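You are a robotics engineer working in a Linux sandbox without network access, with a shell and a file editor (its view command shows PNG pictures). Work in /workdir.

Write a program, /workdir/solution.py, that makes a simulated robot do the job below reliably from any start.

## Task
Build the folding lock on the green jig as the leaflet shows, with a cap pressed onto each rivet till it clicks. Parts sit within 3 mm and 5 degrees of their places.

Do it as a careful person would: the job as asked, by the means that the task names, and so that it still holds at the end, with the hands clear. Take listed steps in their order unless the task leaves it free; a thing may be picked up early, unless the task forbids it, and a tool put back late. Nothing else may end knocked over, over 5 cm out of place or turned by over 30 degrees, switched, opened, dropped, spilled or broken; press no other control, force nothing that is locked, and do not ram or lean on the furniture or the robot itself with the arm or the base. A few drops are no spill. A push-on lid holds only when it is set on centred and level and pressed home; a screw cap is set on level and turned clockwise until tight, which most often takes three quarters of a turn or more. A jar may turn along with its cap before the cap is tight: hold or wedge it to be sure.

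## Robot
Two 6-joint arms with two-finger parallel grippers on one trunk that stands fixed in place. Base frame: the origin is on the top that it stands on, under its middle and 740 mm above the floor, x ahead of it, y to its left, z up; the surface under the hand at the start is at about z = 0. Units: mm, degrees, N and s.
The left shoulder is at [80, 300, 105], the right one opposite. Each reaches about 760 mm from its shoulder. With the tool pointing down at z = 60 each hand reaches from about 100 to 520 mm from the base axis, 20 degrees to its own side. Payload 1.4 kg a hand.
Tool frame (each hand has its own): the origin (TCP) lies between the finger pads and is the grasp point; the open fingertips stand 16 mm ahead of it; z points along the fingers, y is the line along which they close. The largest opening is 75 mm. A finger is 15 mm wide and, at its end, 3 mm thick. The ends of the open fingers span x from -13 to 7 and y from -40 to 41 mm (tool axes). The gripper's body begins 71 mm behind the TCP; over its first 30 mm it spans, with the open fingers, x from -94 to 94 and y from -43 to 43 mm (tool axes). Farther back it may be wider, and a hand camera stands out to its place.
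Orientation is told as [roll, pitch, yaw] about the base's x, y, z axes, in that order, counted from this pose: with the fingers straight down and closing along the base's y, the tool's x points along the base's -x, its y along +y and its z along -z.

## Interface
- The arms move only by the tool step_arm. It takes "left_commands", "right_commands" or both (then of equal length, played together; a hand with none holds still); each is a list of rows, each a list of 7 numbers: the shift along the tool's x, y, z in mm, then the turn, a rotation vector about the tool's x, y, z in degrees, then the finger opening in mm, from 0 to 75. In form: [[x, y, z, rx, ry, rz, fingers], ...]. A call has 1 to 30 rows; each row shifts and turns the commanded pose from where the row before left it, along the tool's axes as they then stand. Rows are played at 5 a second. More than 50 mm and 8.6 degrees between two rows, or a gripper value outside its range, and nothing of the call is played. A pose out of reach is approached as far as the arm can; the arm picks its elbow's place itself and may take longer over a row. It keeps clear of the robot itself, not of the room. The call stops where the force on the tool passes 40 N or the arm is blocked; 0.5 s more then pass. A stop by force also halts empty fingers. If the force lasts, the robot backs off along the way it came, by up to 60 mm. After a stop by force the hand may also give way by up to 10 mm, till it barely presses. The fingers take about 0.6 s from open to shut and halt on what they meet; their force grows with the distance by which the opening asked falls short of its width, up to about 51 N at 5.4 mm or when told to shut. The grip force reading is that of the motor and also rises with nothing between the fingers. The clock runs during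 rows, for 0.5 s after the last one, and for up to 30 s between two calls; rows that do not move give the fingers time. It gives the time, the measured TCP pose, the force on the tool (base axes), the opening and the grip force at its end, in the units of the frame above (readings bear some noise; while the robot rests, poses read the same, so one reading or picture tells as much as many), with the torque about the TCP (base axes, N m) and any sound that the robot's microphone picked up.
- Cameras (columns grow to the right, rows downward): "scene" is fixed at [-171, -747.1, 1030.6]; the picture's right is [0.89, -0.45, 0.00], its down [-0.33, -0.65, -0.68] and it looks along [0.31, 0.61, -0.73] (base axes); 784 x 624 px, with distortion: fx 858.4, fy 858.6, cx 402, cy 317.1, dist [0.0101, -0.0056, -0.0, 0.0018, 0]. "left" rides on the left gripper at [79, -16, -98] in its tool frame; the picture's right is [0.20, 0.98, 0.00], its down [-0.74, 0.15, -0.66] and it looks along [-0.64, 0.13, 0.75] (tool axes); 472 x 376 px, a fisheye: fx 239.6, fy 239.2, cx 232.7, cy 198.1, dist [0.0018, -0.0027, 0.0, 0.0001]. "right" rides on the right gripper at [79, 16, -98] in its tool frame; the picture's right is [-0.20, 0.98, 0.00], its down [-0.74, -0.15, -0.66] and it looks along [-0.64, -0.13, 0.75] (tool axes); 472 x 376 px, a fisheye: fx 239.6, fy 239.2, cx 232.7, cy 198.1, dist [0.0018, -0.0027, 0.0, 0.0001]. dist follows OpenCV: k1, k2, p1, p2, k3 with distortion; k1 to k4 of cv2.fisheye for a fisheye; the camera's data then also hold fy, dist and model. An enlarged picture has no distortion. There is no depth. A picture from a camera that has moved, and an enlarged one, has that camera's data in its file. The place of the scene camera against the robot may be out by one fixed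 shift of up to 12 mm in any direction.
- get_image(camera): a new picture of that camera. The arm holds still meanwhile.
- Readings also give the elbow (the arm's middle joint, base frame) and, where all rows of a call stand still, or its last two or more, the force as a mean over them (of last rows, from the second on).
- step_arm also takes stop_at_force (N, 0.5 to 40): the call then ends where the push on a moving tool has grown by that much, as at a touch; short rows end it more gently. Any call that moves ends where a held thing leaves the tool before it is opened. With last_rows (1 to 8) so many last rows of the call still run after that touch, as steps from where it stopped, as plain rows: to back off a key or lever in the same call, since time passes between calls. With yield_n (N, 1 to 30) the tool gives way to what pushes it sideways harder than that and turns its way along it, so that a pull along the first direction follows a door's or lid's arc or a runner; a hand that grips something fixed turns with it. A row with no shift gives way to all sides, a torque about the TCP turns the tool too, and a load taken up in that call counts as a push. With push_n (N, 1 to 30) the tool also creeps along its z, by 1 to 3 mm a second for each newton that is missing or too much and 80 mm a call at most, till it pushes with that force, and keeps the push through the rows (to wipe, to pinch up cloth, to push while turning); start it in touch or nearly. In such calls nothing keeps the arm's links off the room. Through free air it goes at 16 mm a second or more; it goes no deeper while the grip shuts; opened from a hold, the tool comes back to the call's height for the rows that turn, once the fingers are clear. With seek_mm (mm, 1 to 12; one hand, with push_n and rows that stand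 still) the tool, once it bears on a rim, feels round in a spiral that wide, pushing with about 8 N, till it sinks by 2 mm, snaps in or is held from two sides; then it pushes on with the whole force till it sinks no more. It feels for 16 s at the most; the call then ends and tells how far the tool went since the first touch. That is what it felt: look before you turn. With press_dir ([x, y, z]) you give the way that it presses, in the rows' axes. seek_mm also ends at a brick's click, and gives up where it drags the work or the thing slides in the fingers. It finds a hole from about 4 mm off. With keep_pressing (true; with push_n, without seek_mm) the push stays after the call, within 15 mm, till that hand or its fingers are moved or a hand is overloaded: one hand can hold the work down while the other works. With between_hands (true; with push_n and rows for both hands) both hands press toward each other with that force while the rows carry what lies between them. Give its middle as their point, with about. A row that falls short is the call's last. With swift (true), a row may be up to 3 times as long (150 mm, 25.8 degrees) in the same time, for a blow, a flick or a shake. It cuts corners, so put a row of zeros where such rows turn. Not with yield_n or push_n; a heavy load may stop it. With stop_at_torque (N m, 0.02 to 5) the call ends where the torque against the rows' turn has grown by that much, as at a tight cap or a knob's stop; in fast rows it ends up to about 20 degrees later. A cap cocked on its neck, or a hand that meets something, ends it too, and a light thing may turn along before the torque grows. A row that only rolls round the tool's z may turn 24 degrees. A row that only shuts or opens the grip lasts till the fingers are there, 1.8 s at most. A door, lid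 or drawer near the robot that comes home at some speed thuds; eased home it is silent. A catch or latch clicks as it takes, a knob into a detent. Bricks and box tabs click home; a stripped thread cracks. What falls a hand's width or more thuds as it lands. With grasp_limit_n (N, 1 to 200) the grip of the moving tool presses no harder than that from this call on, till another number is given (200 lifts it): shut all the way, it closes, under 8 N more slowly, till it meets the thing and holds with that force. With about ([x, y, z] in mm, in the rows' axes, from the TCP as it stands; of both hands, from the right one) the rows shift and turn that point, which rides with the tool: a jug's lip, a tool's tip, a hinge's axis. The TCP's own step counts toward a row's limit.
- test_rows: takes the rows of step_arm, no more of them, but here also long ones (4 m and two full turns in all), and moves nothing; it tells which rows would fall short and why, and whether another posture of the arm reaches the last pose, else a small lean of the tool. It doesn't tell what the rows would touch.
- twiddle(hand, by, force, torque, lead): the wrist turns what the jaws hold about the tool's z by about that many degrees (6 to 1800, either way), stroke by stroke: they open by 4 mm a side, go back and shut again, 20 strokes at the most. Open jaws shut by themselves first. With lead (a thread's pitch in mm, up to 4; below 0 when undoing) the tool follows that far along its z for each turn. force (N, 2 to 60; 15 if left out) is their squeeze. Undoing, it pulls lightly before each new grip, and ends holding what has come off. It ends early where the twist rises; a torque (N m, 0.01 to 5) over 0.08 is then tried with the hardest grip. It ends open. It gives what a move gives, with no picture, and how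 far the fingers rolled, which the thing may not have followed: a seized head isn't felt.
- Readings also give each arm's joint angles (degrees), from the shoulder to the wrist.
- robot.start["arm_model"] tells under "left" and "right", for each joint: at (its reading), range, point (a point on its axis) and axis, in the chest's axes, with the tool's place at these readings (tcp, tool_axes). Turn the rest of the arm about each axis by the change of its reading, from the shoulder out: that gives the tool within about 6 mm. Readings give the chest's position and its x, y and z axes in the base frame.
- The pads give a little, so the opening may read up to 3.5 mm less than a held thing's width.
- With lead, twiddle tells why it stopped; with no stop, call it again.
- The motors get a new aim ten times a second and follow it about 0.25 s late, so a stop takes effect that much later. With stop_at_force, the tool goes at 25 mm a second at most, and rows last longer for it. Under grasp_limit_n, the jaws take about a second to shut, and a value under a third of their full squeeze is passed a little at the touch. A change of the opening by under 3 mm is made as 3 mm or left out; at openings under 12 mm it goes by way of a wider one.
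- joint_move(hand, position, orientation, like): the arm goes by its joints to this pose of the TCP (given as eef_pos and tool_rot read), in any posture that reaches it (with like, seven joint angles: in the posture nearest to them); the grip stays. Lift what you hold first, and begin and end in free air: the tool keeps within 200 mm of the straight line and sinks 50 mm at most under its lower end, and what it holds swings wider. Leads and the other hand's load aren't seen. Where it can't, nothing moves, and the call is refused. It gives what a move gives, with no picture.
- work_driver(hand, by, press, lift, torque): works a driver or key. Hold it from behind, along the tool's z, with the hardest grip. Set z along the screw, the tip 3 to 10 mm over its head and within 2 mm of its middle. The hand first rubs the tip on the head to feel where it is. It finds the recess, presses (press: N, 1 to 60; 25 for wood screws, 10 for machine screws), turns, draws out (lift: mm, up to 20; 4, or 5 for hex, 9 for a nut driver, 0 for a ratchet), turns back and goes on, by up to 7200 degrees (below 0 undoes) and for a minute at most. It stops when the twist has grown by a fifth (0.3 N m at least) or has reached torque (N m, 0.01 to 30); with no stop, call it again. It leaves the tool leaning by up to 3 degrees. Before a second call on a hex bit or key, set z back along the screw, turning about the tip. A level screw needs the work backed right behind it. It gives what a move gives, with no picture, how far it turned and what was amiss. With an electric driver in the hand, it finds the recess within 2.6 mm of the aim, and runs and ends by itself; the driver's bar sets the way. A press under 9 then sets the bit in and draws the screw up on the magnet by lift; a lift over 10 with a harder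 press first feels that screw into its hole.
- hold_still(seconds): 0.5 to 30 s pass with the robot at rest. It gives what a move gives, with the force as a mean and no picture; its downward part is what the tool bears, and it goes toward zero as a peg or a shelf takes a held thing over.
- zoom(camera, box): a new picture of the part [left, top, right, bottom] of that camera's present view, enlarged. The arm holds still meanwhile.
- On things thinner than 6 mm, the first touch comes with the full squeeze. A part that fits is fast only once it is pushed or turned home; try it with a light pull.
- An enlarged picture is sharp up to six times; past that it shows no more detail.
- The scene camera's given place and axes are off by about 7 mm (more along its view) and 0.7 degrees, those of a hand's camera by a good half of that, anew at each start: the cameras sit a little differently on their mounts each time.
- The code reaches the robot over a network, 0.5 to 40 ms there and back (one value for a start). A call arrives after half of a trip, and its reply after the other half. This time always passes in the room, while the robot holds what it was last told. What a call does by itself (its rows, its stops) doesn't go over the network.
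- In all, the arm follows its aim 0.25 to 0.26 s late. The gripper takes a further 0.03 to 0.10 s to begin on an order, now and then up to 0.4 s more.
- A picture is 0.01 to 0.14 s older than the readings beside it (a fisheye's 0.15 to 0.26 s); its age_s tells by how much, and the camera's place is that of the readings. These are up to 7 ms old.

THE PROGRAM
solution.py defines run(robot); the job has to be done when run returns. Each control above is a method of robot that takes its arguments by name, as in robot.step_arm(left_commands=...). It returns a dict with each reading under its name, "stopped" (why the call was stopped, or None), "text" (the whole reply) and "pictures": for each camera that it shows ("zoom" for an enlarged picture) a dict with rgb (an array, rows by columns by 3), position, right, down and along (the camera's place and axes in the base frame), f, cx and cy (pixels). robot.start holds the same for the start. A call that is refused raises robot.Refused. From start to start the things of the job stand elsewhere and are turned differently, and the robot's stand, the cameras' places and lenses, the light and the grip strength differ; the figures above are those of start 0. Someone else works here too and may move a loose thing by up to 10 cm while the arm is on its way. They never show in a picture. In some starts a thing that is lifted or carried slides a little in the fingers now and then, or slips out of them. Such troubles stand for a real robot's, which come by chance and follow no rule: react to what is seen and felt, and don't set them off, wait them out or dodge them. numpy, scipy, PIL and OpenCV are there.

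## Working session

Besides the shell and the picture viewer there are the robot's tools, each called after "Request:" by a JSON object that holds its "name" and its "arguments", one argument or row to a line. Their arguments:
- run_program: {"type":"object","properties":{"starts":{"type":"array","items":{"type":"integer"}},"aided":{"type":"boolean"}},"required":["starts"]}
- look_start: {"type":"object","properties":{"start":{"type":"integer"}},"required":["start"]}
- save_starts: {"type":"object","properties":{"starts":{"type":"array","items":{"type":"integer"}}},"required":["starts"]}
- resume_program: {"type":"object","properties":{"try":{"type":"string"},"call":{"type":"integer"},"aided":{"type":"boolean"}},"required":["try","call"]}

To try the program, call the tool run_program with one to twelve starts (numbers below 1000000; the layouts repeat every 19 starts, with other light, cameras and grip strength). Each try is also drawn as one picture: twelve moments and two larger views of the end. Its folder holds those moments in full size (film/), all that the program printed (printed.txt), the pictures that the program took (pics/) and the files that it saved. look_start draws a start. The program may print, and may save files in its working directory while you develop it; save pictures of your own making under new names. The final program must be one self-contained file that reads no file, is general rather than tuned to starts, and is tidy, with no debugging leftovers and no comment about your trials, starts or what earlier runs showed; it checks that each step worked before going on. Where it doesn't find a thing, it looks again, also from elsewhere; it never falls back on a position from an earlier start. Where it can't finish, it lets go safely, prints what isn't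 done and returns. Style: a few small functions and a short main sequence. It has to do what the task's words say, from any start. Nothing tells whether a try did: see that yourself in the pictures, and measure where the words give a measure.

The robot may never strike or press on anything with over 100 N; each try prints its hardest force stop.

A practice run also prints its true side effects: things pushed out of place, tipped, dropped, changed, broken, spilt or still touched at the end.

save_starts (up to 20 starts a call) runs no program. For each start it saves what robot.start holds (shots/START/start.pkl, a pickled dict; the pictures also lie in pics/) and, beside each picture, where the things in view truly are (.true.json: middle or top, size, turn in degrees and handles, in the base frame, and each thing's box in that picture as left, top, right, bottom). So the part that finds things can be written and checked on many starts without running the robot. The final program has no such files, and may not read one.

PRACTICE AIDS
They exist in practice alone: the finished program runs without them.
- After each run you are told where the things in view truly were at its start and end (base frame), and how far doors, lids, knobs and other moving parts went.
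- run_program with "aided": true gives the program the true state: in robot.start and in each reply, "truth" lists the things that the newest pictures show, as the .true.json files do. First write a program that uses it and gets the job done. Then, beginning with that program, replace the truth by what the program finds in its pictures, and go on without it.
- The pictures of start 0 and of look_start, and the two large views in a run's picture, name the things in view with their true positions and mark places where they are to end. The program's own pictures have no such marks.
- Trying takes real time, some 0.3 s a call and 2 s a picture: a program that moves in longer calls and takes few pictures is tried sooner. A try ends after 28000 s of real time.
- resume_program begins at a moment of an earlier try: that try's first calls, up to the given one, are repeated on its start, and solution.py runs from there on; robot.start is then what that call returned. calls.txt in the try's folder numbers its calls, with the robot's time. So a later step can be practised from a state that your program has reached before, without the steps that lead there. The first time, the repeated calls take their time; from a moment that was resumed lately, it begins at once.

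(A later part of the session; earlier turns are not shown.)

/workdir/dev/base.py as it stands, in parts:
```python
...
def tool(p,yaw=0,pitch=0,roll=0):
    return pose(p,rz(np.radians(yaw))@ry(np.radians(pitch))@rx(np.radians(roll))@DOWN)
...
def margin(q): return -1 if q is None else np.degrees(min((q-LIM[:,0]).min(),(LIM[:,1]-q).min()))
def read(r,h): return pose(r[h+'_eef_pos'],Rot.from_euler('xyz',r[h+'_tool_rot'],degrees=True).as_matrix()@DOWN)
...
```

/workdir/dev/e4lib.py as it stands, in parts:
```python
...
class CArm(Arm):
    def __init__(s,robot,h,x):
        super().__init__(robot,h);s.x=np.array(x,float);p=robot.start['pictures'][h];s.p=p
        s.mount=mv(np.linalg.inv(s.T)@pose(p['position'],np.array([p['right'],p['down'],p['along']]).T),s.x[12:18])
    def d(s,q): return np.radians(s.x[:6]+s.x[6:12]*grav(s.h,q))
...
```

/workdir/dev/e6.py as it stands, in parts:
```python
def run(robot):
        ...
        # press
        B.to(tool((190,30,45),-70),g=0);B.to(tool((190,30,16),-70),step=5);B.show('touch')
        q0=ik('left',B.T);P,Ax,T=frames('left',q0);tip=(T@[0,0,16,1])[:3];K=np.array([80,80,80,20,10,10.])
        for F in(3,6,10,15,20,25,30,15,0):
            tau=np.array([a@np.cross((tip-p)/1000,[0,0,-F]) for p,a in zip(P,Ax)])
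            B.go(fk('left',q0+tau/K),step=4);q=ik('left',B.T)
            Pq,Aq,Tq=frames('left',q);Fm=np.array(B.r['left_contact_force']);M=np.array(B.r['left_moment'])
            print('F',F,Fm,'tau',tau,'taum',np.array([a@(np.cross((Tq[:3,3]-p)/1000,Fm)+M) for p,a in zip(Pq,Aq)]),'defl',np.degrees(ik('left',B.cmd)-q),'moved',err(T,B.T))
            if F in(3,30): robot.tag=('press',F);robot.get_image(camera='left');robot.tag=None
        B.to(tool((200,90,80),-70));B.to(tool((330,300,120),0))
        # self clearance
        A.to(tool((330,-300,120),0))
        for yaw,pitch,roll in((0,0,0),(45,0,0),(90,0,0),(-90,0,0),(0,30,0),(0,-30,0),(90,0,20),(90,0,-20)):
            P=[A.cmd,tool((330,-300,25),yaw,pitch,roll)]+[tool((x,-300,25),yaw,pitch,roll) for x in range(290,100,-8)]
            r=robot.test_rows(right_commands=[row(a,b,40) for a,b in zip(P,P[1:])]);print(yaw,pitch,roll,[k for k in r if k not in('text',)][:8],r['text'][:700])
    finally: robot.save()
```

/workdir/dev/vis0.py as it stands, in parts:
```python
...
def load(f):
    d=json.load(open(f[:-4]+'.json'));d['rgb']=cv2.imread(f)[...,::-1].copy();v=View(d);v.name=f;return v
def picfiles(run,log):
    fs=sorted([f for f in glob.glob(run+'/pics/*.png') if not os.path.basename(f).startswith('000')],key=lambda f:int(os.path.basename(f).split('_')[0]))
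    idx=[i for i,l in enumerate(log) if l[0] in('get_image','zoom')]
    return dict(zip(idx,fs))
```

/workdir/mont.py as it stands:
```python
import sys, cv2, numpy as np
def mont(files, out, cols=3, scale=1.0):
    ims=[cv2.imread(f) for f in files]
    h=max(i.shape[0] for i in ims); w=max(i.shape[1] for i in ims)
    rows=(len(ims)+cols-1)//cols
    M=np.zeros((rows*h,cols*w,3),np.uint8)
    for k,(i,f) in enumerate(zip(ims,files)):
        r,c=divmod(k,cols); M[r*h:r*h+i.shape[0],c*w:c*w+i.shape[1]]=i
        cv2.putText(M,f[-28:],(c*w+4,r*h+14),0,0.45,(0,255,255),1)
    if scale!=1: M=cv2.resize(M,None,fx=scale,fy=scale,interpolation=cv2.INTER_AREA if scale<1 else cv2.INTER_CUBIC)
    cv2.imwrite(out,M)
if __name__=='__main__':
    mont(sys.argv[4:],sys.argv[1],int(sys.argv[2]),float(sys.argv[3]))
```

```bash
mkdir -p /workdir/src && cd /workdir && df -h . | tail -1 && cat > src/p1_geom.py <<'E'
"""Builds the folding lock on its jig. Poses are 4 x 4 matrices; units are mm, degrees and N."""
import heapq
from dataclasses import dataclass

import cv2
import numpy as np
from scipy.optimize import least_squares
from scipy.spatial import ConvexHull
from scipy.spatial.transform import Rotation

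# ---------------------------------------------------------------- poses and kinematics

X, Y, Z = 0, 1, 2
inv = np.linalg.inv
norm = np.linalg.norm


def shift(x=0.0, y=0.0, z=0.0):
    xyz = np.stack(np.broadcast_arrays(x, y, z), -1)
    pose = np.tile(np.eye(4), xyz.shape[:-1] + (1, 1))
    pose[..., :3, 3] = xyz
    return pose


def turn(axis, degrees):
    angle = np.radians(degrees)
    i, j = (axis + 1) % 3, (axis + 2) % 3
    pose = np.tile(np.eye(4), np.shape(angle) + (1, 1))
    pose[..., i, i] = pose[..., j, j] = np.cos(angle)
    pose[..., j, i], pose[..., i, j] = np.sin(angle), -np.sin(angle)
    return pose


def motion(step):
    """The pose for a step of three shifts and a rotation vector."""
    pose = shift(*step[:3])
    pose[:3, :3] = Rotation.from_rotvec(step[3:6], degrees=True).as_matrix()
    return pose


def step_between(a, b):
    """The step, along a's own axes, that leads from pose a to pose b."""
    d = inv(a) @ b
    return np.concatenate([d[..., :3, 3], Rotation.from_matrix(d[..., :3, :3]).as_rotvec(degrees=True)], -1)


def carry(pose, points):
    return np.asarray(points, float) @ np.swapaxes(pose[..., :3, :3], -1, -2) + (
        pose[..., None, :3, 3] if pose.ndim > 2 else pose[:3, 3])


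def heading(vector):
    return np.degrees(np.arctan2(vector[..., 1], vector[..., 0]))


def angle_between(a, b):
    return np.degrees(np.arccos(np.clip(np.sum(a * b, -1), -1, 1)))


DOWN = turn(Y, 180)
SHOULDER = {"left": np.array([60.0, 300, 105]), "right": np.array([60.0, -300, 105])}
JOINTS = [((0, 0, 0), Z, 0), ((20, 0, 0), Y, 0), ((0, 0, 264), Y, -90),
          ((245, 0, 60), Y, -90), ((0, 0, -74), X, 0), ((0, 0, 0), Z, 0)]
WRIST_TO_TCP = np.array([44, 0, 166.3])
LIMITS = np.array([[-148, 148], [-88, 118], [2, 175], [-88, 88], [-88, 88], [-118, 118]])
STIFFNESS = np.array([80, 80, 80, 20, 10, 10.0])  # N m per radian
MASSES = [(1.5, 1, (0, 0, 132)), (1.0, 2, (122, 0, 30)), (0.47, 3, (0, 0, -37)),
          (0.4, 4, (0, 0, 0)), (0.7, 5, (0, 0, -65))]  # kg, joint, place


def chain(hand, q):
    """The frames of the six joints and of the tool."""
    frames = [shift(*SHOULDER[hand])]
    for (offset, axis, zero), angle in zip(JOINTS, np.moveaxis(q, -1, 0)):
        frames.append(frames[-1] @ shift(*offset) @ turn(axis, angle + zero))
    return frames[1:] + [frames[-1] @ DOWN @ shift(*WRIST_TO_TCP)]


def tool_of(hand, q):
    return chain(hand, q)[-1]


def joints_of(hand, tool):
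    """Inverse kinematics with the elbow up; NaN where the pose is out of reach."""
    wrist = tool[..., :3, 3] - tool[..., :3, :3] @ WRIST_TO_TCP - SHOULDER[hand]
    swing = heading(wrist)
    m = turn(Z, -swing) @ tool @ DOWN
    pitch = np.arctan2(m[..., 0, 2], m[..., 2, 2])
    x = np.hypot(wrist[..., 0], wrist[..., 1]) - 20 + 74 * np.sin(pitch)
    z = wrist[..., 2] + 74 * np.cos(pitch)
    upper, fore, span = 264, np.hypot(245, 60), np.hypot(x, z)
    with np.errstate(invalid="ignore"):
        lift = np.arctan2(x, z) - np.arccos((upper ** 2 + span ** 2 - fore ** 2) / (2 * upper * span))
        elbow = np.arccos((span ** 2 - upper ** 2 - fore ** 2) / (2 * upper * fore)) + np.arctan2(60, 245)
    return np.degrees(np.stack([np.radians(swing), lift, elbow, pitch + np.pi - lift - elbow,
                                -np.arcsin(np.clip(m[..., 1, 2], -1, 1)), np.arctan2(m[..., 1, 0], m[..., 1, 1])], -1))


def joint_room(q):
    """Degrees left to the nearest joint limit or to the stretched elbow."""
    room = np.minimum(q - LIMITS[:, 0], LIMITS[:, 1] - q).min(-1)
    return np.nan_to_num(np.minimum(room, (q[..., 2] - 25) / 2), nan=-90)


def torques(frames, point, force, last=5):
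    """The joint torques in N m from a force at a point that rides on the joint `last`."""
    return np.stack([(j <= last) * np.sum(frames[j][..., :3, axis] * np.cross(point - frames[j][..., :3, 3], force), -1)
                     for j, (_, axis, _) in enumerate(JOINTS)], -1) / 1000


def weight_torques(hand, q):
    frames = chain(hand, q)
    return sum(torques(frames, (frames[j] @ [*place, 1])[..., :3], [0, 0, -9.81 * kg], j) for kg, j, place in MASSES)


E
cat > src/p2_shapes.py <<'E'
# ---------------------------------------------------------------- shapes of the things

def circle(radius, x=0.0, y=0.0, start=0, sweep=360, count=24):
    a = np.radians(start + np.linspace(0, sweep, count + 1))
    return np.c_[x + radius * np.cos(a), y + radius * np.sin(a)]


def outline(x0, x1, half, r0, r1):
    """A closed rectangle about the x axis, with corner radii r0 at x0 and r1 at x1."""
    corners = [(r1, x1 - r1, half - r1), (r0, x0 + r0, half - r0), (r0, x0 + r0, r0 - half), (r1, x1 - r1, r1 - half)]
    line = np.vstack([circle(r, x, y, 90 * i, 90, 6) for i, (r, x, y) in enumerate(corners)])
    return np.vstack([line, line[:1]])


def at_height(line, z):
    return np.c_[line, np.full(len(line), z)]


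def prism(line, z0, z1):
    return np.vstack([at_height(line, z0), at_height(line, z1)])


def rim(radius, z, x=0.0):
    return at_height(circle(radius, x), z)


def faces(corners, margin):
    """The planes of the convex hull of some corners, moved outward by a margin."""
    return np.unique(ConvexHull(corners).equations.round(5), axis=0) - [0, 0, 0, margin]


class Shape:
    """What a camera sees of a thing: sharp edges, the flanks of upright barrels and the solids that hide them."""

    def __init__(self, edges, solids=(), barrels=(), spacing=1.0, margin=-0.15):
        points, tangents = [], []
        for line in edges:
            run = np.r_[0, np.cumsum(norm(np.diff(line, axis=0), axis=1))]
            marks = np.arange(spacing / 2, run[-1], spacing)
            before, here, after = (np.stack([np.interp(marks + d, run, c) for c in line.T], -1) for d in (-0.4, 0, 0.4))
            points.append(here)
            tangents.append((after - before) / norm(after - before, axis=1, keepdims=True))
        self.points, self.tangents = np.vstack(points), np.vstack(tangents)
        self.flanks = np.array([(r, z) for r, z0, z1 in barrels for z in np.arange(z0 + 0.5, z1, spacing)]).reshape(-1, 2)
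        self.hulls = [faces(corners, margin) for corners in solids]
        self.corners = np.vstack([*solids, self.points])
        self.spacing = spacing

    def edges(self, eye):
        """Edge points and their tangents for an eye given in the shape's own frame."""
        radius, z = np.tile(self.flanks, (2, 1)).T
        side = np.repeat([1, -1], len(self.flanks))
        a = np.radians(heading(eye)) + side * np.arccos(np.minimum(1, radius / norm(eye[:2])))
        return (np.vstack([self.points, np.c_[radius * np.cos(a), radius * np.sin(a), z]]),
                np.vstack([self.tangents, np.tile([0, 0, 1.0], (len(z), 1))]))

    def hides(self, points, eye):
        """Which points lie behind the shape, all in its own frame."""
        hidden = np.zeros(len(points), bool)
        for planes in self.hulls:
            depth = points @ planes[:, :3].T + planes[:, 3]
            fall = depth - (planes[:, :3] @ eye + planes[:, 3]) + 1e-9
            t = depth / fall
            hidden |= np.where(fall > 0, t, 0).max(1, initial=0) < np.where(fall < 0, t, 1).min(1, initial=1)
        return hidden


E
cat > src/p3_vision.py <<'E'
# ---------------------------------------------------------------- pictures and edge fitting

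class View:
    """A picture, the pose of its camera, and the solids in front of it as (shape, pose)."""

    def __init__(self, picture, pose, solids=()):
        self.rgb, self.pose, self.solids = picture["rgb"], pose, list(solids)
        self.focal = np.array([picture["f"], picture.get("fy", picture["f"])])
        self.centre = np.array([picture["cx"], picture["cy"]])
        self.fisheye = picture["dist"] if picture.get("model") == "fisheye" else None
        self.log = np.log(self.rgb.astype(np.float32) + 16)
        self.slopes, self.fields = {}, {}

    @property
    def eye(self):
        return self.pose[:3, 3]

    def project(self, points):
        c = (points - self.eye) @ self.pose[:3, :3]
        if self.fisheye is None:
            return c[..., :2] / np.maximum(c[..., 2:], 1e-3) * self.focal + self.centre
        r = norm(c[..., :2], axis=-1, keepdims=True) + 1e-9
        angle = np.arctan2(r, c[..., 2:])
        return c[..., :2] / r * angle * np.polyval([*self.fisheye[::-1], 1], angle ** 2) * self.focal + self.centre

    def sees(self, points, solids=(), border=5):
        pixels = self.project(points)
        seen = ((pixels > border) & (pixels < np.array(self.rgb.shape[1::-1]) - 1 - border)).all(-1)
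        if self.fisheye is not None:
            seen &= norm(pixels - self.centre, axis=-1) < 235
        for shape, pose in [*self.solids, *solids]:
            back = inv(pose)
            seen[seen] = ~shape.hides(carry(back, points[seen]), carry(back, self.eye))
        return seen

    def slope(self, blur):
        """The colour gradients along the columns and rows, and the level of their noise."""
        if blur not in self.slopes:
            smooth = cv2.GaussianBlur(self.log, (0, 0), blur)
            du, dv = (cv2.Scharr(smooth, -1, *order, scale=1 / 32) for order in ((1, 0), (0, 1)))
            self.slopes[blur] = du, dv, max(2.5 * np.sqrt(np.median((du ** 2 + dv ** 2).sum(-1))), 0.012 / blur)
        return self.slopes[blur]

    def field(self, blur, spread):
        """Clear edges as complex numbers up to size 1, at twice the angle of their normals."""
        if (blur, spread) not in self.fields:
            du, dv, noise = self.slope(blur)
            field = ((du + 1j * dv) ** 2).sum(-1) / ((du ** 2 + dv ** 2).sum(-1) + noise ** 2)
            parts = cv2.GaussianBlur(np.dstack([field.real, field.imag]), (0, 0), spread)
            self.fields[blur, spread] = parts[..., 0] + 1j * parts[..., 1]
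        return self.fields[blur, spread]


def sample(image, pixels):
    pixels = pixels.astype(np.float32)
    return cv2.remap(image, pixels[..., 0], pixels[..., 1], cv2.INTER_LINEAR, borderMode=cv2.BORDER_REPLICATE)


class Edges:
    """The visible edges of rigidly joined pieces, given as (shape, pose in the whole), in one view."""

    def __init__(self, view, pieces, pose, around=()):
        self.view = view
        points, tangents, lengths = [], [], []
        for shape, place in pieces:
            p, t = shape.edges(carry(inv(pose @ place), view.eye))
            points.append(carry(place, p))
            tangents.append(t @ place[:3, :3].T)
            lengths.append(np.full(len(p), shape.spacing))
        solids = [(shape, pose @ place) for shape, place in pieces] + list(around)
        seen = view.sees(carry(pose, np.vstack(points)), solids)
        self.points, self.tangents, self.lengths = (np.concatenate(a)[seen] for a in (points, tangents, lengths))
        self.count = seen.sum()
        self.scale = view.focal[0] / np.median(norm(carry(pose, self.points) - view.eye, axis=1)) if self.count else 1
        self.blur = float(np.clip(round(0.15 * self.scale * 2) / 2, 0.8, 1.5))

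    def linear(self, pose):
        """Pixels, normals, and how the pixels follow a step of the pose."""
        def pixels_at(offset):
            return self.view.project(carry(pose, self.points + offset))
        pixels = pixels_at(0)
        along = pixels_at(0.01 * self.tangents) - pixels
        normals = along[:, ::-1] * [1, -1] / (norm(along, axis=1, keepdims=True) + 1e-12)
        by_shift = np.stack([pixels_at(0.01 * axis) - pixels for axis in np.eye(3)], -1) / 0.01
        return pixels, normals, np.dstack([by_shift, np.radians(np.cross(self.points[:, None], by_shift))])

    def support(self, pose, steps, spread):
        """How well the picture bears out the edges, 0 to 1, after each of some steps of the pose."""
        pixels, normals, jacobian = (a[::1 + self.count * len(steps) // 400000] for a in self.linear(pose))
        field = self.view.field(self.blur, round(max(0.5, spread * self.scale), 1))
        u, v = np.rint(pixels.T[:, None] + steps @ jacobian.transpose(1, 2, 0)).astype(int)
        values = field[np.clip(v, 0, field.shape[0] - 1), np.clip(u, 0, field.shape[1] - 1)]
        return (values @ (normals[:, 0] - 1j * normals[:, 1]) ** 2).real / len(pixels)

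    def measure(self, pose, reach):
        """Per edge point: the offset in pixels to the nearest clear edge, its clarity and the Jacobian."""
        pixels, normals, jacobian = self.linear(pose)
        reach = max(1.5, reach * self.scale)
        offsets = np.linspace(-1.5 * reach, 1.5 * reach, 2 * int(min(3 * reach, 30)) + 1)
        du, dv, noise = self.view.slope(self.blur)
        du, dv = (sample(d, pixels[:, None] + offsets[:, None] * normals[:, None]) for d in (du, dv))
        nu, nv = normals[:, 0, None, None], normals[:, 1, None, None]
        across, along = ((du * nu + dv * nv) ** 2).sum(-1), ((du * nv - dv * nu) ** 2).sum(-1)
        clarity = np.maximum(0, across - 3 * along) / (across + noise ** 2)
        peak = np.zeros(across.shape, bool)
        peak[:, 1:-1] = (across[:, 1:-1] > across[:, :-2]) & (across[:, 1:-1] >= across[:, 2:])
        merit = peak * clarity * across ** 0.15 * np.exp(-0.5 * (offsets / reach) ** 2)
        rows, best = np.arange(self.count), np.clip(merit.argmax(1), 1, len(offsets) - 2)
        a, b, c = (np.sqrt(across[rows, best + k]) for k in (-1, 0, 1))
        found = offsets[best] + np.clip(0.5 * (c - a) / (2 * b - a - c + 1e-9), -1, 1) * (offsets[1] - offsets[0])
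        return found, (peak * clarity)[rows, best], np.einsum("ni,nik->nk", normals, jacobian)


@dataclass
class Fit:
    pose: np.ndarray
    match: float = 0.0  # the share of the visible edges that was found
    length: float = 0.0  # mm of visible edges
    information: np.ndarray = None

    @property
    def evidence(self):
        return (self.match - 0.3) * self.length


def slack(shifts, turns, frame=None):
    """The inverse spread of a step of a pose, given along the axes of `frame` (in the pose's own axes)."""
    axes = np.eye(3) if frame is None else frame[:3, :3]
    return np.kron(np.eye(2), axes.T) / np.r_[np.broadcast_to(shifts, 3), np.broadcast_to(turns, 3)][:, None]


def step_grid(reach, pitch, frame=None, turns=(0,)):
    """Steps of a pose within the x-y plane of `frame`, each with some turns about that plane's normal."""
    marks = np.arange(-round(reach / pitch), round(reach / pitch) + 1) * pitch
    steps = np.array([(x, y, 0, 0, 0, a) for x in marks for y in marks for a in turns if x * x + y * y <= reach ** 2], float)
    return steps if frame is None else steps @ np.kron(np.eye(2), frame[:3, :3].T)


def refine(views, pieces, pose, stiffness, prior=None, around=(), reach=1.0):
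    """Fits the pose of some pieces to the edges in the views; `stiffness` holds it near the prior."""
    prior = pose if prior is None else prior
    for width in [*np.geomspace(reach, 0.2, 5), 0.2]:
        if width != 0.2 or reach > 0:
            seen = [e for e in (Edges(v, pieces, pose, around) for v in views) if e.count > 3] if width == reach else seen
        if not seen:
            return Fit(pose)
        found, clarity, jacobian = (np.concatenate(a) for a in zip(*(e.measure(pose, width) for e in seen)))
        scale = np.concatenate([np.full(e.count, e.scale) for e in seen])
        tolerance, sigma = np.maximum(0.8, 0.7 * width * scale), np.maximum(0.5, 0.12 * scale)
        step, away = np.zeros(6), step_between(prior, pose)
        for _ in range(4):
            agreement = clarity / (1 + ((found - jacobian @ step) / tolerance) ** 2) ** 2
            weights = agreement / np.maximum(sigma, 0.5 * tolerance) ** 2 / 4
            information = jacobian.T @ (weights[:, None] * jacobian)
            holding = stiffness.T @ stiffness
            step = np.linalg.solve(information + holding, jacobian.T @ (weights * found) - holding @ away)
        pose = pose @ motion(step)
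    lengths = np.concatenate([e.lengths for e in seen])
    close = clarity * np.exp(-0.5 * ((found - jacobian @ step) / np.maximum(0.8, 0.2 * scale)) ** 2)
    return Fit(pose, np.average(close, weights=lengths), lengths.sum(), information)


E
cat > dev/lib.py <<'E'
import sys,os,json,glob,pickle,time
import numpy as np
np.set_printoptions(precision=2,suppress=True,linewidth=190)
for _f in sorted(glob.glob('/workdir/src/p*.py')): exec(compile(open(_f).read(),_f,'exec'))
def loadpic(f):
    d=json.load(open(f[:-4]+'.json'));d['rgb']=cv2.imread(f)[...,::-1].copy();return d
def picpose(p):
    T=shift(*p['position']);U,_,V=np.linalg.svd(np.array([p['right'],p['down'],p['along']]).T);T[:3,:3]=U@V;return T
def picfiles(run,log):
    fs=sorted([f for f in glob.glob(run+'/pics/*.png') if not os.path.basename(f).startswith('000')],key=lambda f:int(os.path.basename(f).split('_')[0]))
    idx=[i for i,l in enumerate(log) if l[0] in('get_image','zoom')]
    return dict(zip(idx,fs))
def overlay(view,items,k=2,gain=None,text=''):
    im=view.rgb[...,::-1].astype(np.float32);g=gain or min(3,230/np.percentile(im,99));im=cv2.resize(np.clip(im*g,0,255).astype(np.uint8),None,fx=k,fy=k,interpolation=cv2.INTER_CUBIC)
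    for (pieces,pose,around),col in zip(items,[(0,255,255),(255,0,255),(255,255,0),(0,0,255)]*9):
        e=Edges(view,pieces,pose,around)
        for u in view.project(carry(pose,e.points)): cv2.circle(im,tuple(int(x) for x in np.rint(((u+.5)*k-.5)*8)),5 if k>1 else 4,col,-1,cv2.LINE_AA,3)
    for i,t in enumerate(text.split('\n')): cv2.putText(im,t,(4,14+14*i),0,.45,(255,255,255),1)
    return im
def sheet(ims,out,cols=3,scale=1):
    h=max(i.shape[0] for i in ims);w=max(i.shape[1] for i in ims);M=np.zeros((-(-len(ims)//cols)*h,cols*w,3),np.uint8)
    for n,i in enumerate(ims): r,c=divmod(n,cols);M[r*h:r*h+i.shape[0],c*w:c*w+i.shape[1]]=i
    cv2.imwrite(out,M if scale==1 else cv2.resize(M,None,fx=scale,fy=scale,interpolation=cv2.INTER_AREA))
I4=np.eye(4)
E
python - <<'E'
exec(open('/workdir/dev/lib.py').read())
log=pickle.load(open('runs/009_start36/log.pkl','rb'));pf=picfiles('runs/009_start36',log)
for i,f in pf.items(): print(i,f[-12:],log[i][3][0],log[i][3][2][:3,3],log[i][3][3],json.load(open(f[:-4]+'.json'))['f'])
q=np.array([10,20,100,50,10,30.]);print(joints_of('left',tool_of('left',q)),weight_torques('left',q))
import importlib.util
ns={};exec(open('dev/base.py').read(),ns);exec(open('dev/e4lib.py').read(),ns);print(np.abs(ns['fk']('left',np.radians(q))-tool_of('left',q)).max(),ns['grav']('left',np.radians(q)))
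print(open(pf[3][:-4]+'.json').read())
E
python mont.py tmp/m1.png 2 2 runs/009_start36/pics/{033,061,075,144}_zoom.png
```

```text
/dev/vda        252G  1.7G   80G   2% /
3 003_zoom.png rivet [ 268.08 -215.32   57.89] 25.2 1593.4
7 008_zoom.png around [ 265.34 -214.78   30.32] 25.2 1419.5
9 010_zoom.png grip [ 265.15 -215.08   29.93] 8.8 1438.2
14 016_zoom.png hover [245.45 -63.85  57.4 ] 8.8 1126.1
20 022_zoom.png near [244.66 -64.65  40.53] 8.8 1529.1
22 025_zoom.png down [244.83 -63.06  39.26] 8.8 1505.3
26 029_zoom.png left [243.5  -64.89  70.66] 24.8 1719.1
29 033_zoom.png rivet [ 272.61 -302.4    58.34] 24.8 1599.3
33 037_zoom.png around [ 270.9  -300.07   30.83] 24.8 1438.2
35 040_zoom.png grip [ 270.81 -299.65   30.84] 9.0 1438.2
41 047_zoom.png hover [366.73 -23.35  57.91] 9.0 1126.1
47 054_zoom.png near [366.63 -24.36  39.42] 9.0 1505.3
49 056_zoom.png down [367.2  -23.98  37.85] 9.0 1489.9
53 061_zoom.png left [365.95 -25.17  70.76] 25.0 1715.7
55 063_zoom.png post [ 366.76 -104.83   71.33] 25.0 1489.9
58 067_zoom.png head [ 433.23 -250.91   90.11] 60.0 474.4
60 069_zoom.png head [ 433.81 -249.89   88.77] 60.0 497.2
64 075_zoom.png lying [ 161.21 -377.71   61.91] 60.0 1699.0
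69 081_zoom.png link [300.99 384.65  74.07] 38.0 418.2
70 082_zoom.png hole [300.99 384.65  74.07] 38.0 1145.3
71 083_zoom.png hole [300.99 384.65  74.07] 38.0 1760.8
78 091_zoom.png lgrip [300.81 385.73  30.95] 23.5 327.5
81 095_zoom.png guide [316.73 279.51  89.93] 23.5 1212.2
88 103_zoom.png lhover [305.7  -43.28  60.06] 23.5 291.1
90 106_zoom.png ldown [304.1  -48.07  47.32] 23.5 309.3
91 107_zoom.png ldown [304.1  -48.07  47.32] 23.5 1000.7
95 111_zoom.png lleft [307.43 -45.08  95.71] 38.5 393.2
99 116_zoom.png cap [ 233.79 -174.37   53.02] 34.0 1632.2
103 121_zoom.png cgrip [ 234.25 -172.69   25.72] 16.8 1438.2
111 130_zoom.png chover [245.08 -63.71  68.76] 16.8 1117.4
113 132_zoom.png cdown [245.53 -63.45  55.97] 16.8 1502.7
119 139_zoom.png cpress [242.93 -61.16  47.89] 16.8 1435.9
123 144_zoom.png cleft [244.21 -62.36  76.18] 33.8 1632.2
[ 10.  20. 100.  50.  10.  30.] [ 0.    8.1   5.16  0.24 -0.08 -0.  ]
2.842170943040401e-14 [ 0.    8.1   5.16  0.24 -0.08 -0.  ]
{"position": [182.8, -217.2, 158.4], "right": [-0.0515, 0.9987, 0.0044], "down": [0.7598, 0.0363, 0.6492], "along": [0.6482, 0.0367, -0.7607], "f": 1593.4, "cx": 198.3, "cy": 612.4, "age_s": 0.161}
```

View /workdir/tmp/m1.png

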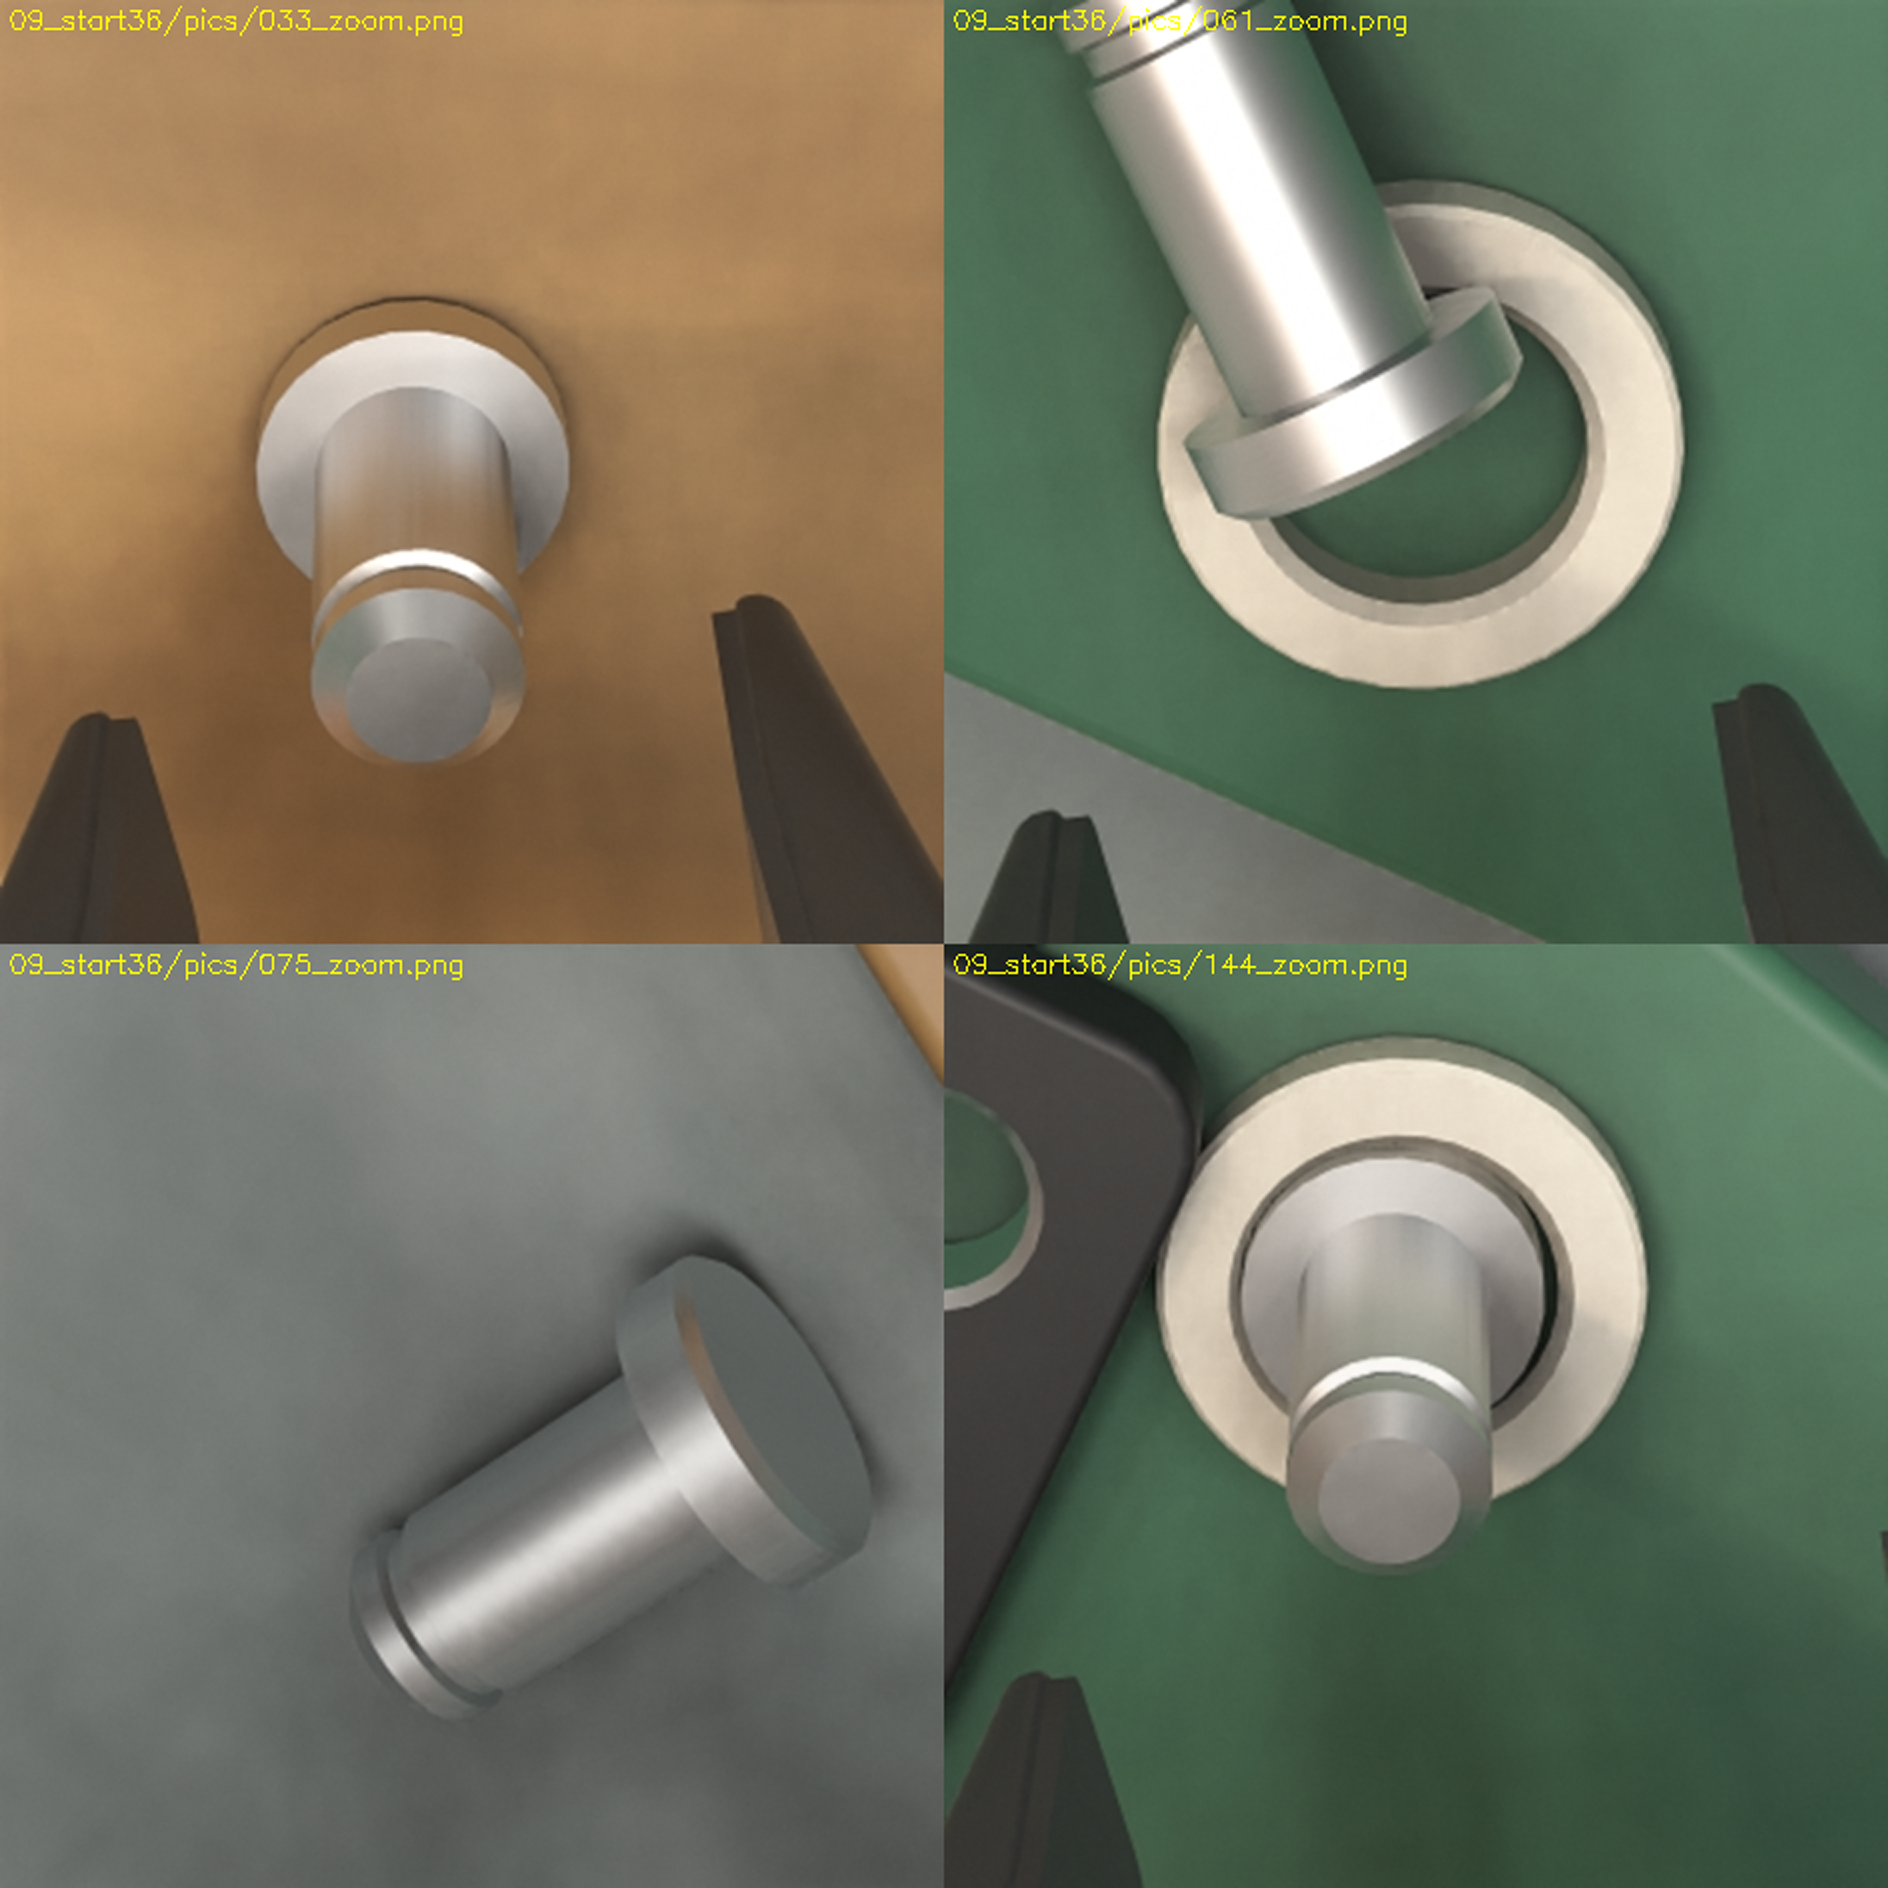

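```bash
cd /workdir && cat > dev/dims.py <<'E'
exec(open('/workdir/dev/lib.py').read())
from scipy.spatial import cKDTree
def views(run):
    log=pickle.load(open(run+'/log.pkl','rb'));pf=picfiles(run,log);V={}
    for i,f in pf.items():
        t=log[i][3]
        if t and len(t)==4:
            v=View(loadpic(f),shift(0,0,2.5)@t[1]);v.tool=shift(0,0,2.5)@t[2];v.open=t[3];V[int(os.path.basename(f)[:3])]=v
    return V
def locate(v,pieces,P,st,reach=8,around=(),turns=(0,),pitch=.7,fine=1.0):
    e=Edges(v,pieces,P,around);S=step_grid(reach,pitch,inv(P),turns);s=e.support(P,S,.7*pitch);P=P@motion(S[s.argmax()])
    return refine([v],pieces,P,st,around=around,reach=fine)
def fitdims(build,p,sig,obs,rounds=(.5,.35,.25,.2,.2)):
    names=list(p);x0=np.array([p[k] for k in names],float);x=x0.copy();sg=np.array([sig.get(k,1.) for k in names])
    poses=[o[1] for o in obs]
    for w in rounds:
        pc=build(dict(zip(names,x)));M=[]
        for (v,_,st,ar),P in zip(obs,poses):
            e=Edges(v,pc,P,ar);f,c,J=e.measure(P,w);px,n,_=e.linear(P);M.append((px+f[:,None]*n,c,e.scale,J,f))
        def dist(xx):
            pc=build(dict(zip(names,xx)));R=[]
            for (v,_,st,ar),P,m in zip(obs,poses,M):
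                e=Edges(v,pc,P,ar);px,n,_=e.linear(P);R.append((px,n))
            return R
        R0=dist(x);A=[];b=[];K=len(x);N=K+6*len(obs)
        cols=[]
        for k in range(K):
            xx=x.copy();xx[k]+=.02;R1=dist(xx);c=[]
            for (p0,n0),(p1,n1),m in zip(R0,R1,M):
                d,j=cKDTree(np.c_[p1,n1**2*3]).query(np.c_[p0,n0**2*3]);g=((p1[j]-p0)*n0).sum(1)/.02;g[d>.1*m[2]]=0;c.append(g)
            cols.append(c)
        for i,(m,o) in enumerate(zip(M,obs)):
            a=np.zeros((len(m[1]),N));a[:,:K]=np.array([c[i] for c in cols]).T;a[:,K+6*i:K+6*i+6]=m[3];A.append(a);b.append(m[4])
        A=np.vstack(A);b=np.concatenate(b);c=np.concatenate([m[1] for m in M]);tol=np.concatenate([np.full(len(m[1]),max(.6,.6*w*m[2])) for m in M])
        H=np.zeros((N,N));g=np.zeros(N);H[:K,:K]=np.diag(1/sg**2);g[:K]=-(x-x0)/sg**2
        for i,(o,P) in enumerate(zip(obs,poses)):
            s=slice(K+6*i,K+6*i+6);H[s,s]=o[2].T@o[2];g[s]=-H[s,s]@step_between(o[1],P)
        d=np.zeros(N)
        for _ in range(5):
            W=c/(1+((b-A@d)/tol)**2)**2;d=np.linalg.solve(A.T@(W[:,None]*A)+H,A.T@(W*b)+g)
        x=x+d[:K];poses=[P@motion(d[K+6*i:K+6*i+6]) for i,P in enumerate(poses)]
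        print('rms %.2f'%np.sqrt(np.average((b-A@d)**2,weights=W)),{k:round(float(a),2) for k,a in zip(names,x)})
    return dict(zip(names,x)),poses
E
cat > tmp/d1.py <<'E'
exec(open('/workdir/dev/dims.py').read())
V=views('runs/009_start36')
def rivet(p):
    return [(Shape([rim(8,p['z0']),rim(8,p['zh']),rim(p['r'],p['zh']),rim(p['r'],p['g0']),rim(p['rg'],p['g1']),rim(p['r'],p['zc']),rim(p['rt'],p['top'])],
      [prism(circle(8),p['z0'],p['zh']),np.vstack([prism(circle(p['r']),p['zh'],p['g0'])]),np.vstack([prism(circle(p['r']),p['zc']-1,p['zc']),rim(p['rt'],p['top'])])],[(8,.6,3.5),(p['r'],4,20)],spacing=.6),I4)]
p=dict(z0=.5,zh=3.5,r=5,g0=20.4,rg=4.5,g1=21,zc=23,rt=3.3,top=25)
obs=[];st=slack((5,5,2),(1,1,.01))
for k,c in((3,(265,-215,9)),(8,(265,-215,9)),(33,(271,-300,9)),(37,(271,-300,9)),(144,(245,-64,14))):
    f=locate(V[k],rivet(p),shift(*c),st);print(k,f.pose[:3,3],f.match);obs.append((V[k],f.pose,st,()))
best=None
for yaw in range(0,360,10):
    P=shift(147,-353,7)@turn(Z,yaw)@turn(Y,99)@shift(0,0,-12.5);f=locate(V[75],rivet(p),P,slack(3,(6,1,.01)))
    if best is None or f.match>best.match: best=f
print(best.pose,best.match);obs.append((V[75],best.pose,slack(3,(6,1,.01)),()))
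p,poses=fitdims(rivet,p,dict(z0=.01),obs)
for P in poses: print(P[:3,3],P[:3,2])
ims=[overlay(o[0],[(rivet(p),P,())]) for o,P in zip(obs,poses)]
sheet([i[150:850,120:850] for i in ims],'tmp/m1.png',3,.9)
def ring(p):
    return [(Shape([rim(p['ro'],p['h']),rim(p['ro'],0),rim(p['rc'],p['h']),rim(p['ri'],p['hc']),rim(p['ri'],0)],[prism(circle(1.6,10.8)@turn(Z,a)[:2,:2],0,p['h']) for a in range(0,360,10)],spacing=.6),I4)]
p=dict(ro=13,h=2.5,rc=9.2,ri=8.4,hc=1.7);obs=[]
for k,c in((16,(245,-64,14)),(47,(367,-24,14)),(61,(367,-24,14)),(144,(245,-64,14)),(29,(245,-64,14))):
    f=locate(V[k],ring(p),shift(*c),st);print(k,f.pose[:3,3],f.match);obs.append((V[k],f.pose,st,()))
p,poses=fitdims(ring,p,dict(ro=.01),obs)
for P in poses: print(P[:3,3],P[:3,2])
ims=[overlay(o[0],[(ring(p),P,())]) for o,P in zip(obs,poses)]
sheet([i[50:750,120:850] for i in ims],'tmp/m2.png',3,.9)
E
time python tmp/d1.py
```

```text
3 [ 266.79 -215.87   11.94] 0.6963455126688961
8 [ 266.73 -215.44   11.85] 0.7227537449212585
33 [ 273.27 -302.63   12.  ] 0.7041010332009551
37 [ 273.75 -302.55   11.73] 0.7584482204963271
144 [246.59 -64.87  17.61] 0.6016697608702759
[[   0.16    0.04   -0.99  161.71]
 [   0.     -1.     -0.04 -357.21]
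 [  -0.99    0.01   -0.16   11.68]
 [   0.      0.      0.      1.  ]] 0.4401091714231154
rms 0.80 {'z0': 0.5, 'zh': 3.75, 'r': 4.99, 'g0': 20.85, 'rg': 4.68, 'g1': 20.7, 'zc': 23.17, 'rt': 3.41, 'top': 24.94}
rms 0.53 {'z0': 0.5, 'zh': 3.72, 'r': 4.99, 'g0': 21.1, 'rg': 4.5, 'g1': 21.0, 'zc': 23.17, 'rt': 3.39, 'top': 24.85}
rms 0.43 {'z0': 0.5, 'zh': 3.68, 'r': 4.99, 'g0': 21.12, 'rg': 4.83, 'g1': 21.33, 'zc': 23.12, 'rt': 3.39, 'top': 24.79}
rms 0.38 {'z0': 0.5, 'zh': 3.67, 'r': 4.99, 'g0': 21.14, 'rg': 4.95, 'g1': 21.28, 'zc': 23.12, 'rt': 3.39, 'top': 24.78}
rms 0.40 {'z0': 0.5, 'zh': 3.67, 'r': 4.99, 'g0': 21.16, 'rg': 4.99, 'g1': 21.25, 'zc': 23.14, 'rt': 3.39, 'top': 24.79}
[ 266.68 -215.89   12.06] [-0. -0.  1.]
[ 266.62 -215.45   11.94] [-0.01 -0.    1.  ]
[ 273.16 -302.65   12.12] [-0.  0.  1.]
[ 273.65 -302.55   11.79] [-0.01  0.    1.  ]
[246.21 -65.18  18.26] [ 0.   -0.01  1.  ]
[ 161.67 -357.22   11.5 ] [-0.99 -0.04 -0.16]
16 [246.04 -64.85  17.88] 0.5477690986798377
47 [365.86 -24.99  17.04] 0.5842448394717641
61 [365.15 -24.4   16.94] 0.5277132592853525
144 [246.05 -64.72  18.53] 0.5171948404020287
29 [244.92 -63.92  18.53] 0.504540361946159
rms 0.89 {'ro': 13.01, 'h': 2.67, 'rc': 9.08, 'ri': 8.29, 'hc': 2.08}
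rms 0.66 {'ro': 13.0, 'h': 2.73, 'rc': 9.06, 'ri': 8.29, 'hc': 2.3}
rms 0.51 {'ro': 13.0, 'h': 2.72, 'rc': 9.03, 'ri': 8.3, 'hc': 2.33}
rms 0.42 {'ro': 13.0, 'h': 2.71, 'rc': 9.02, 'ri': 8.31, 'hc': 2.32}
rms 0.42 {'ro': 13.01, 'h': 2.7, 'rc': 9.02, 'ri': 8.32, 'hc': 2.31}
[246.   -64.86  17.66] [ 0.01 -0.01  1.  ]
[365.77 -25.04  16.87] [ 0.01 -0.    1.  ]
[365.05 -24.44  16.83] [ 0.01 -0.    1.  ]
[245.9  -64.84  18.74] [ 0.01 -0.    1.  ]
[244.89 -63.95  18.42] [ 0.01 -0.01  1.  ]
real	0m3.497s
user	0m5.413s
sys	0m0.243s
```

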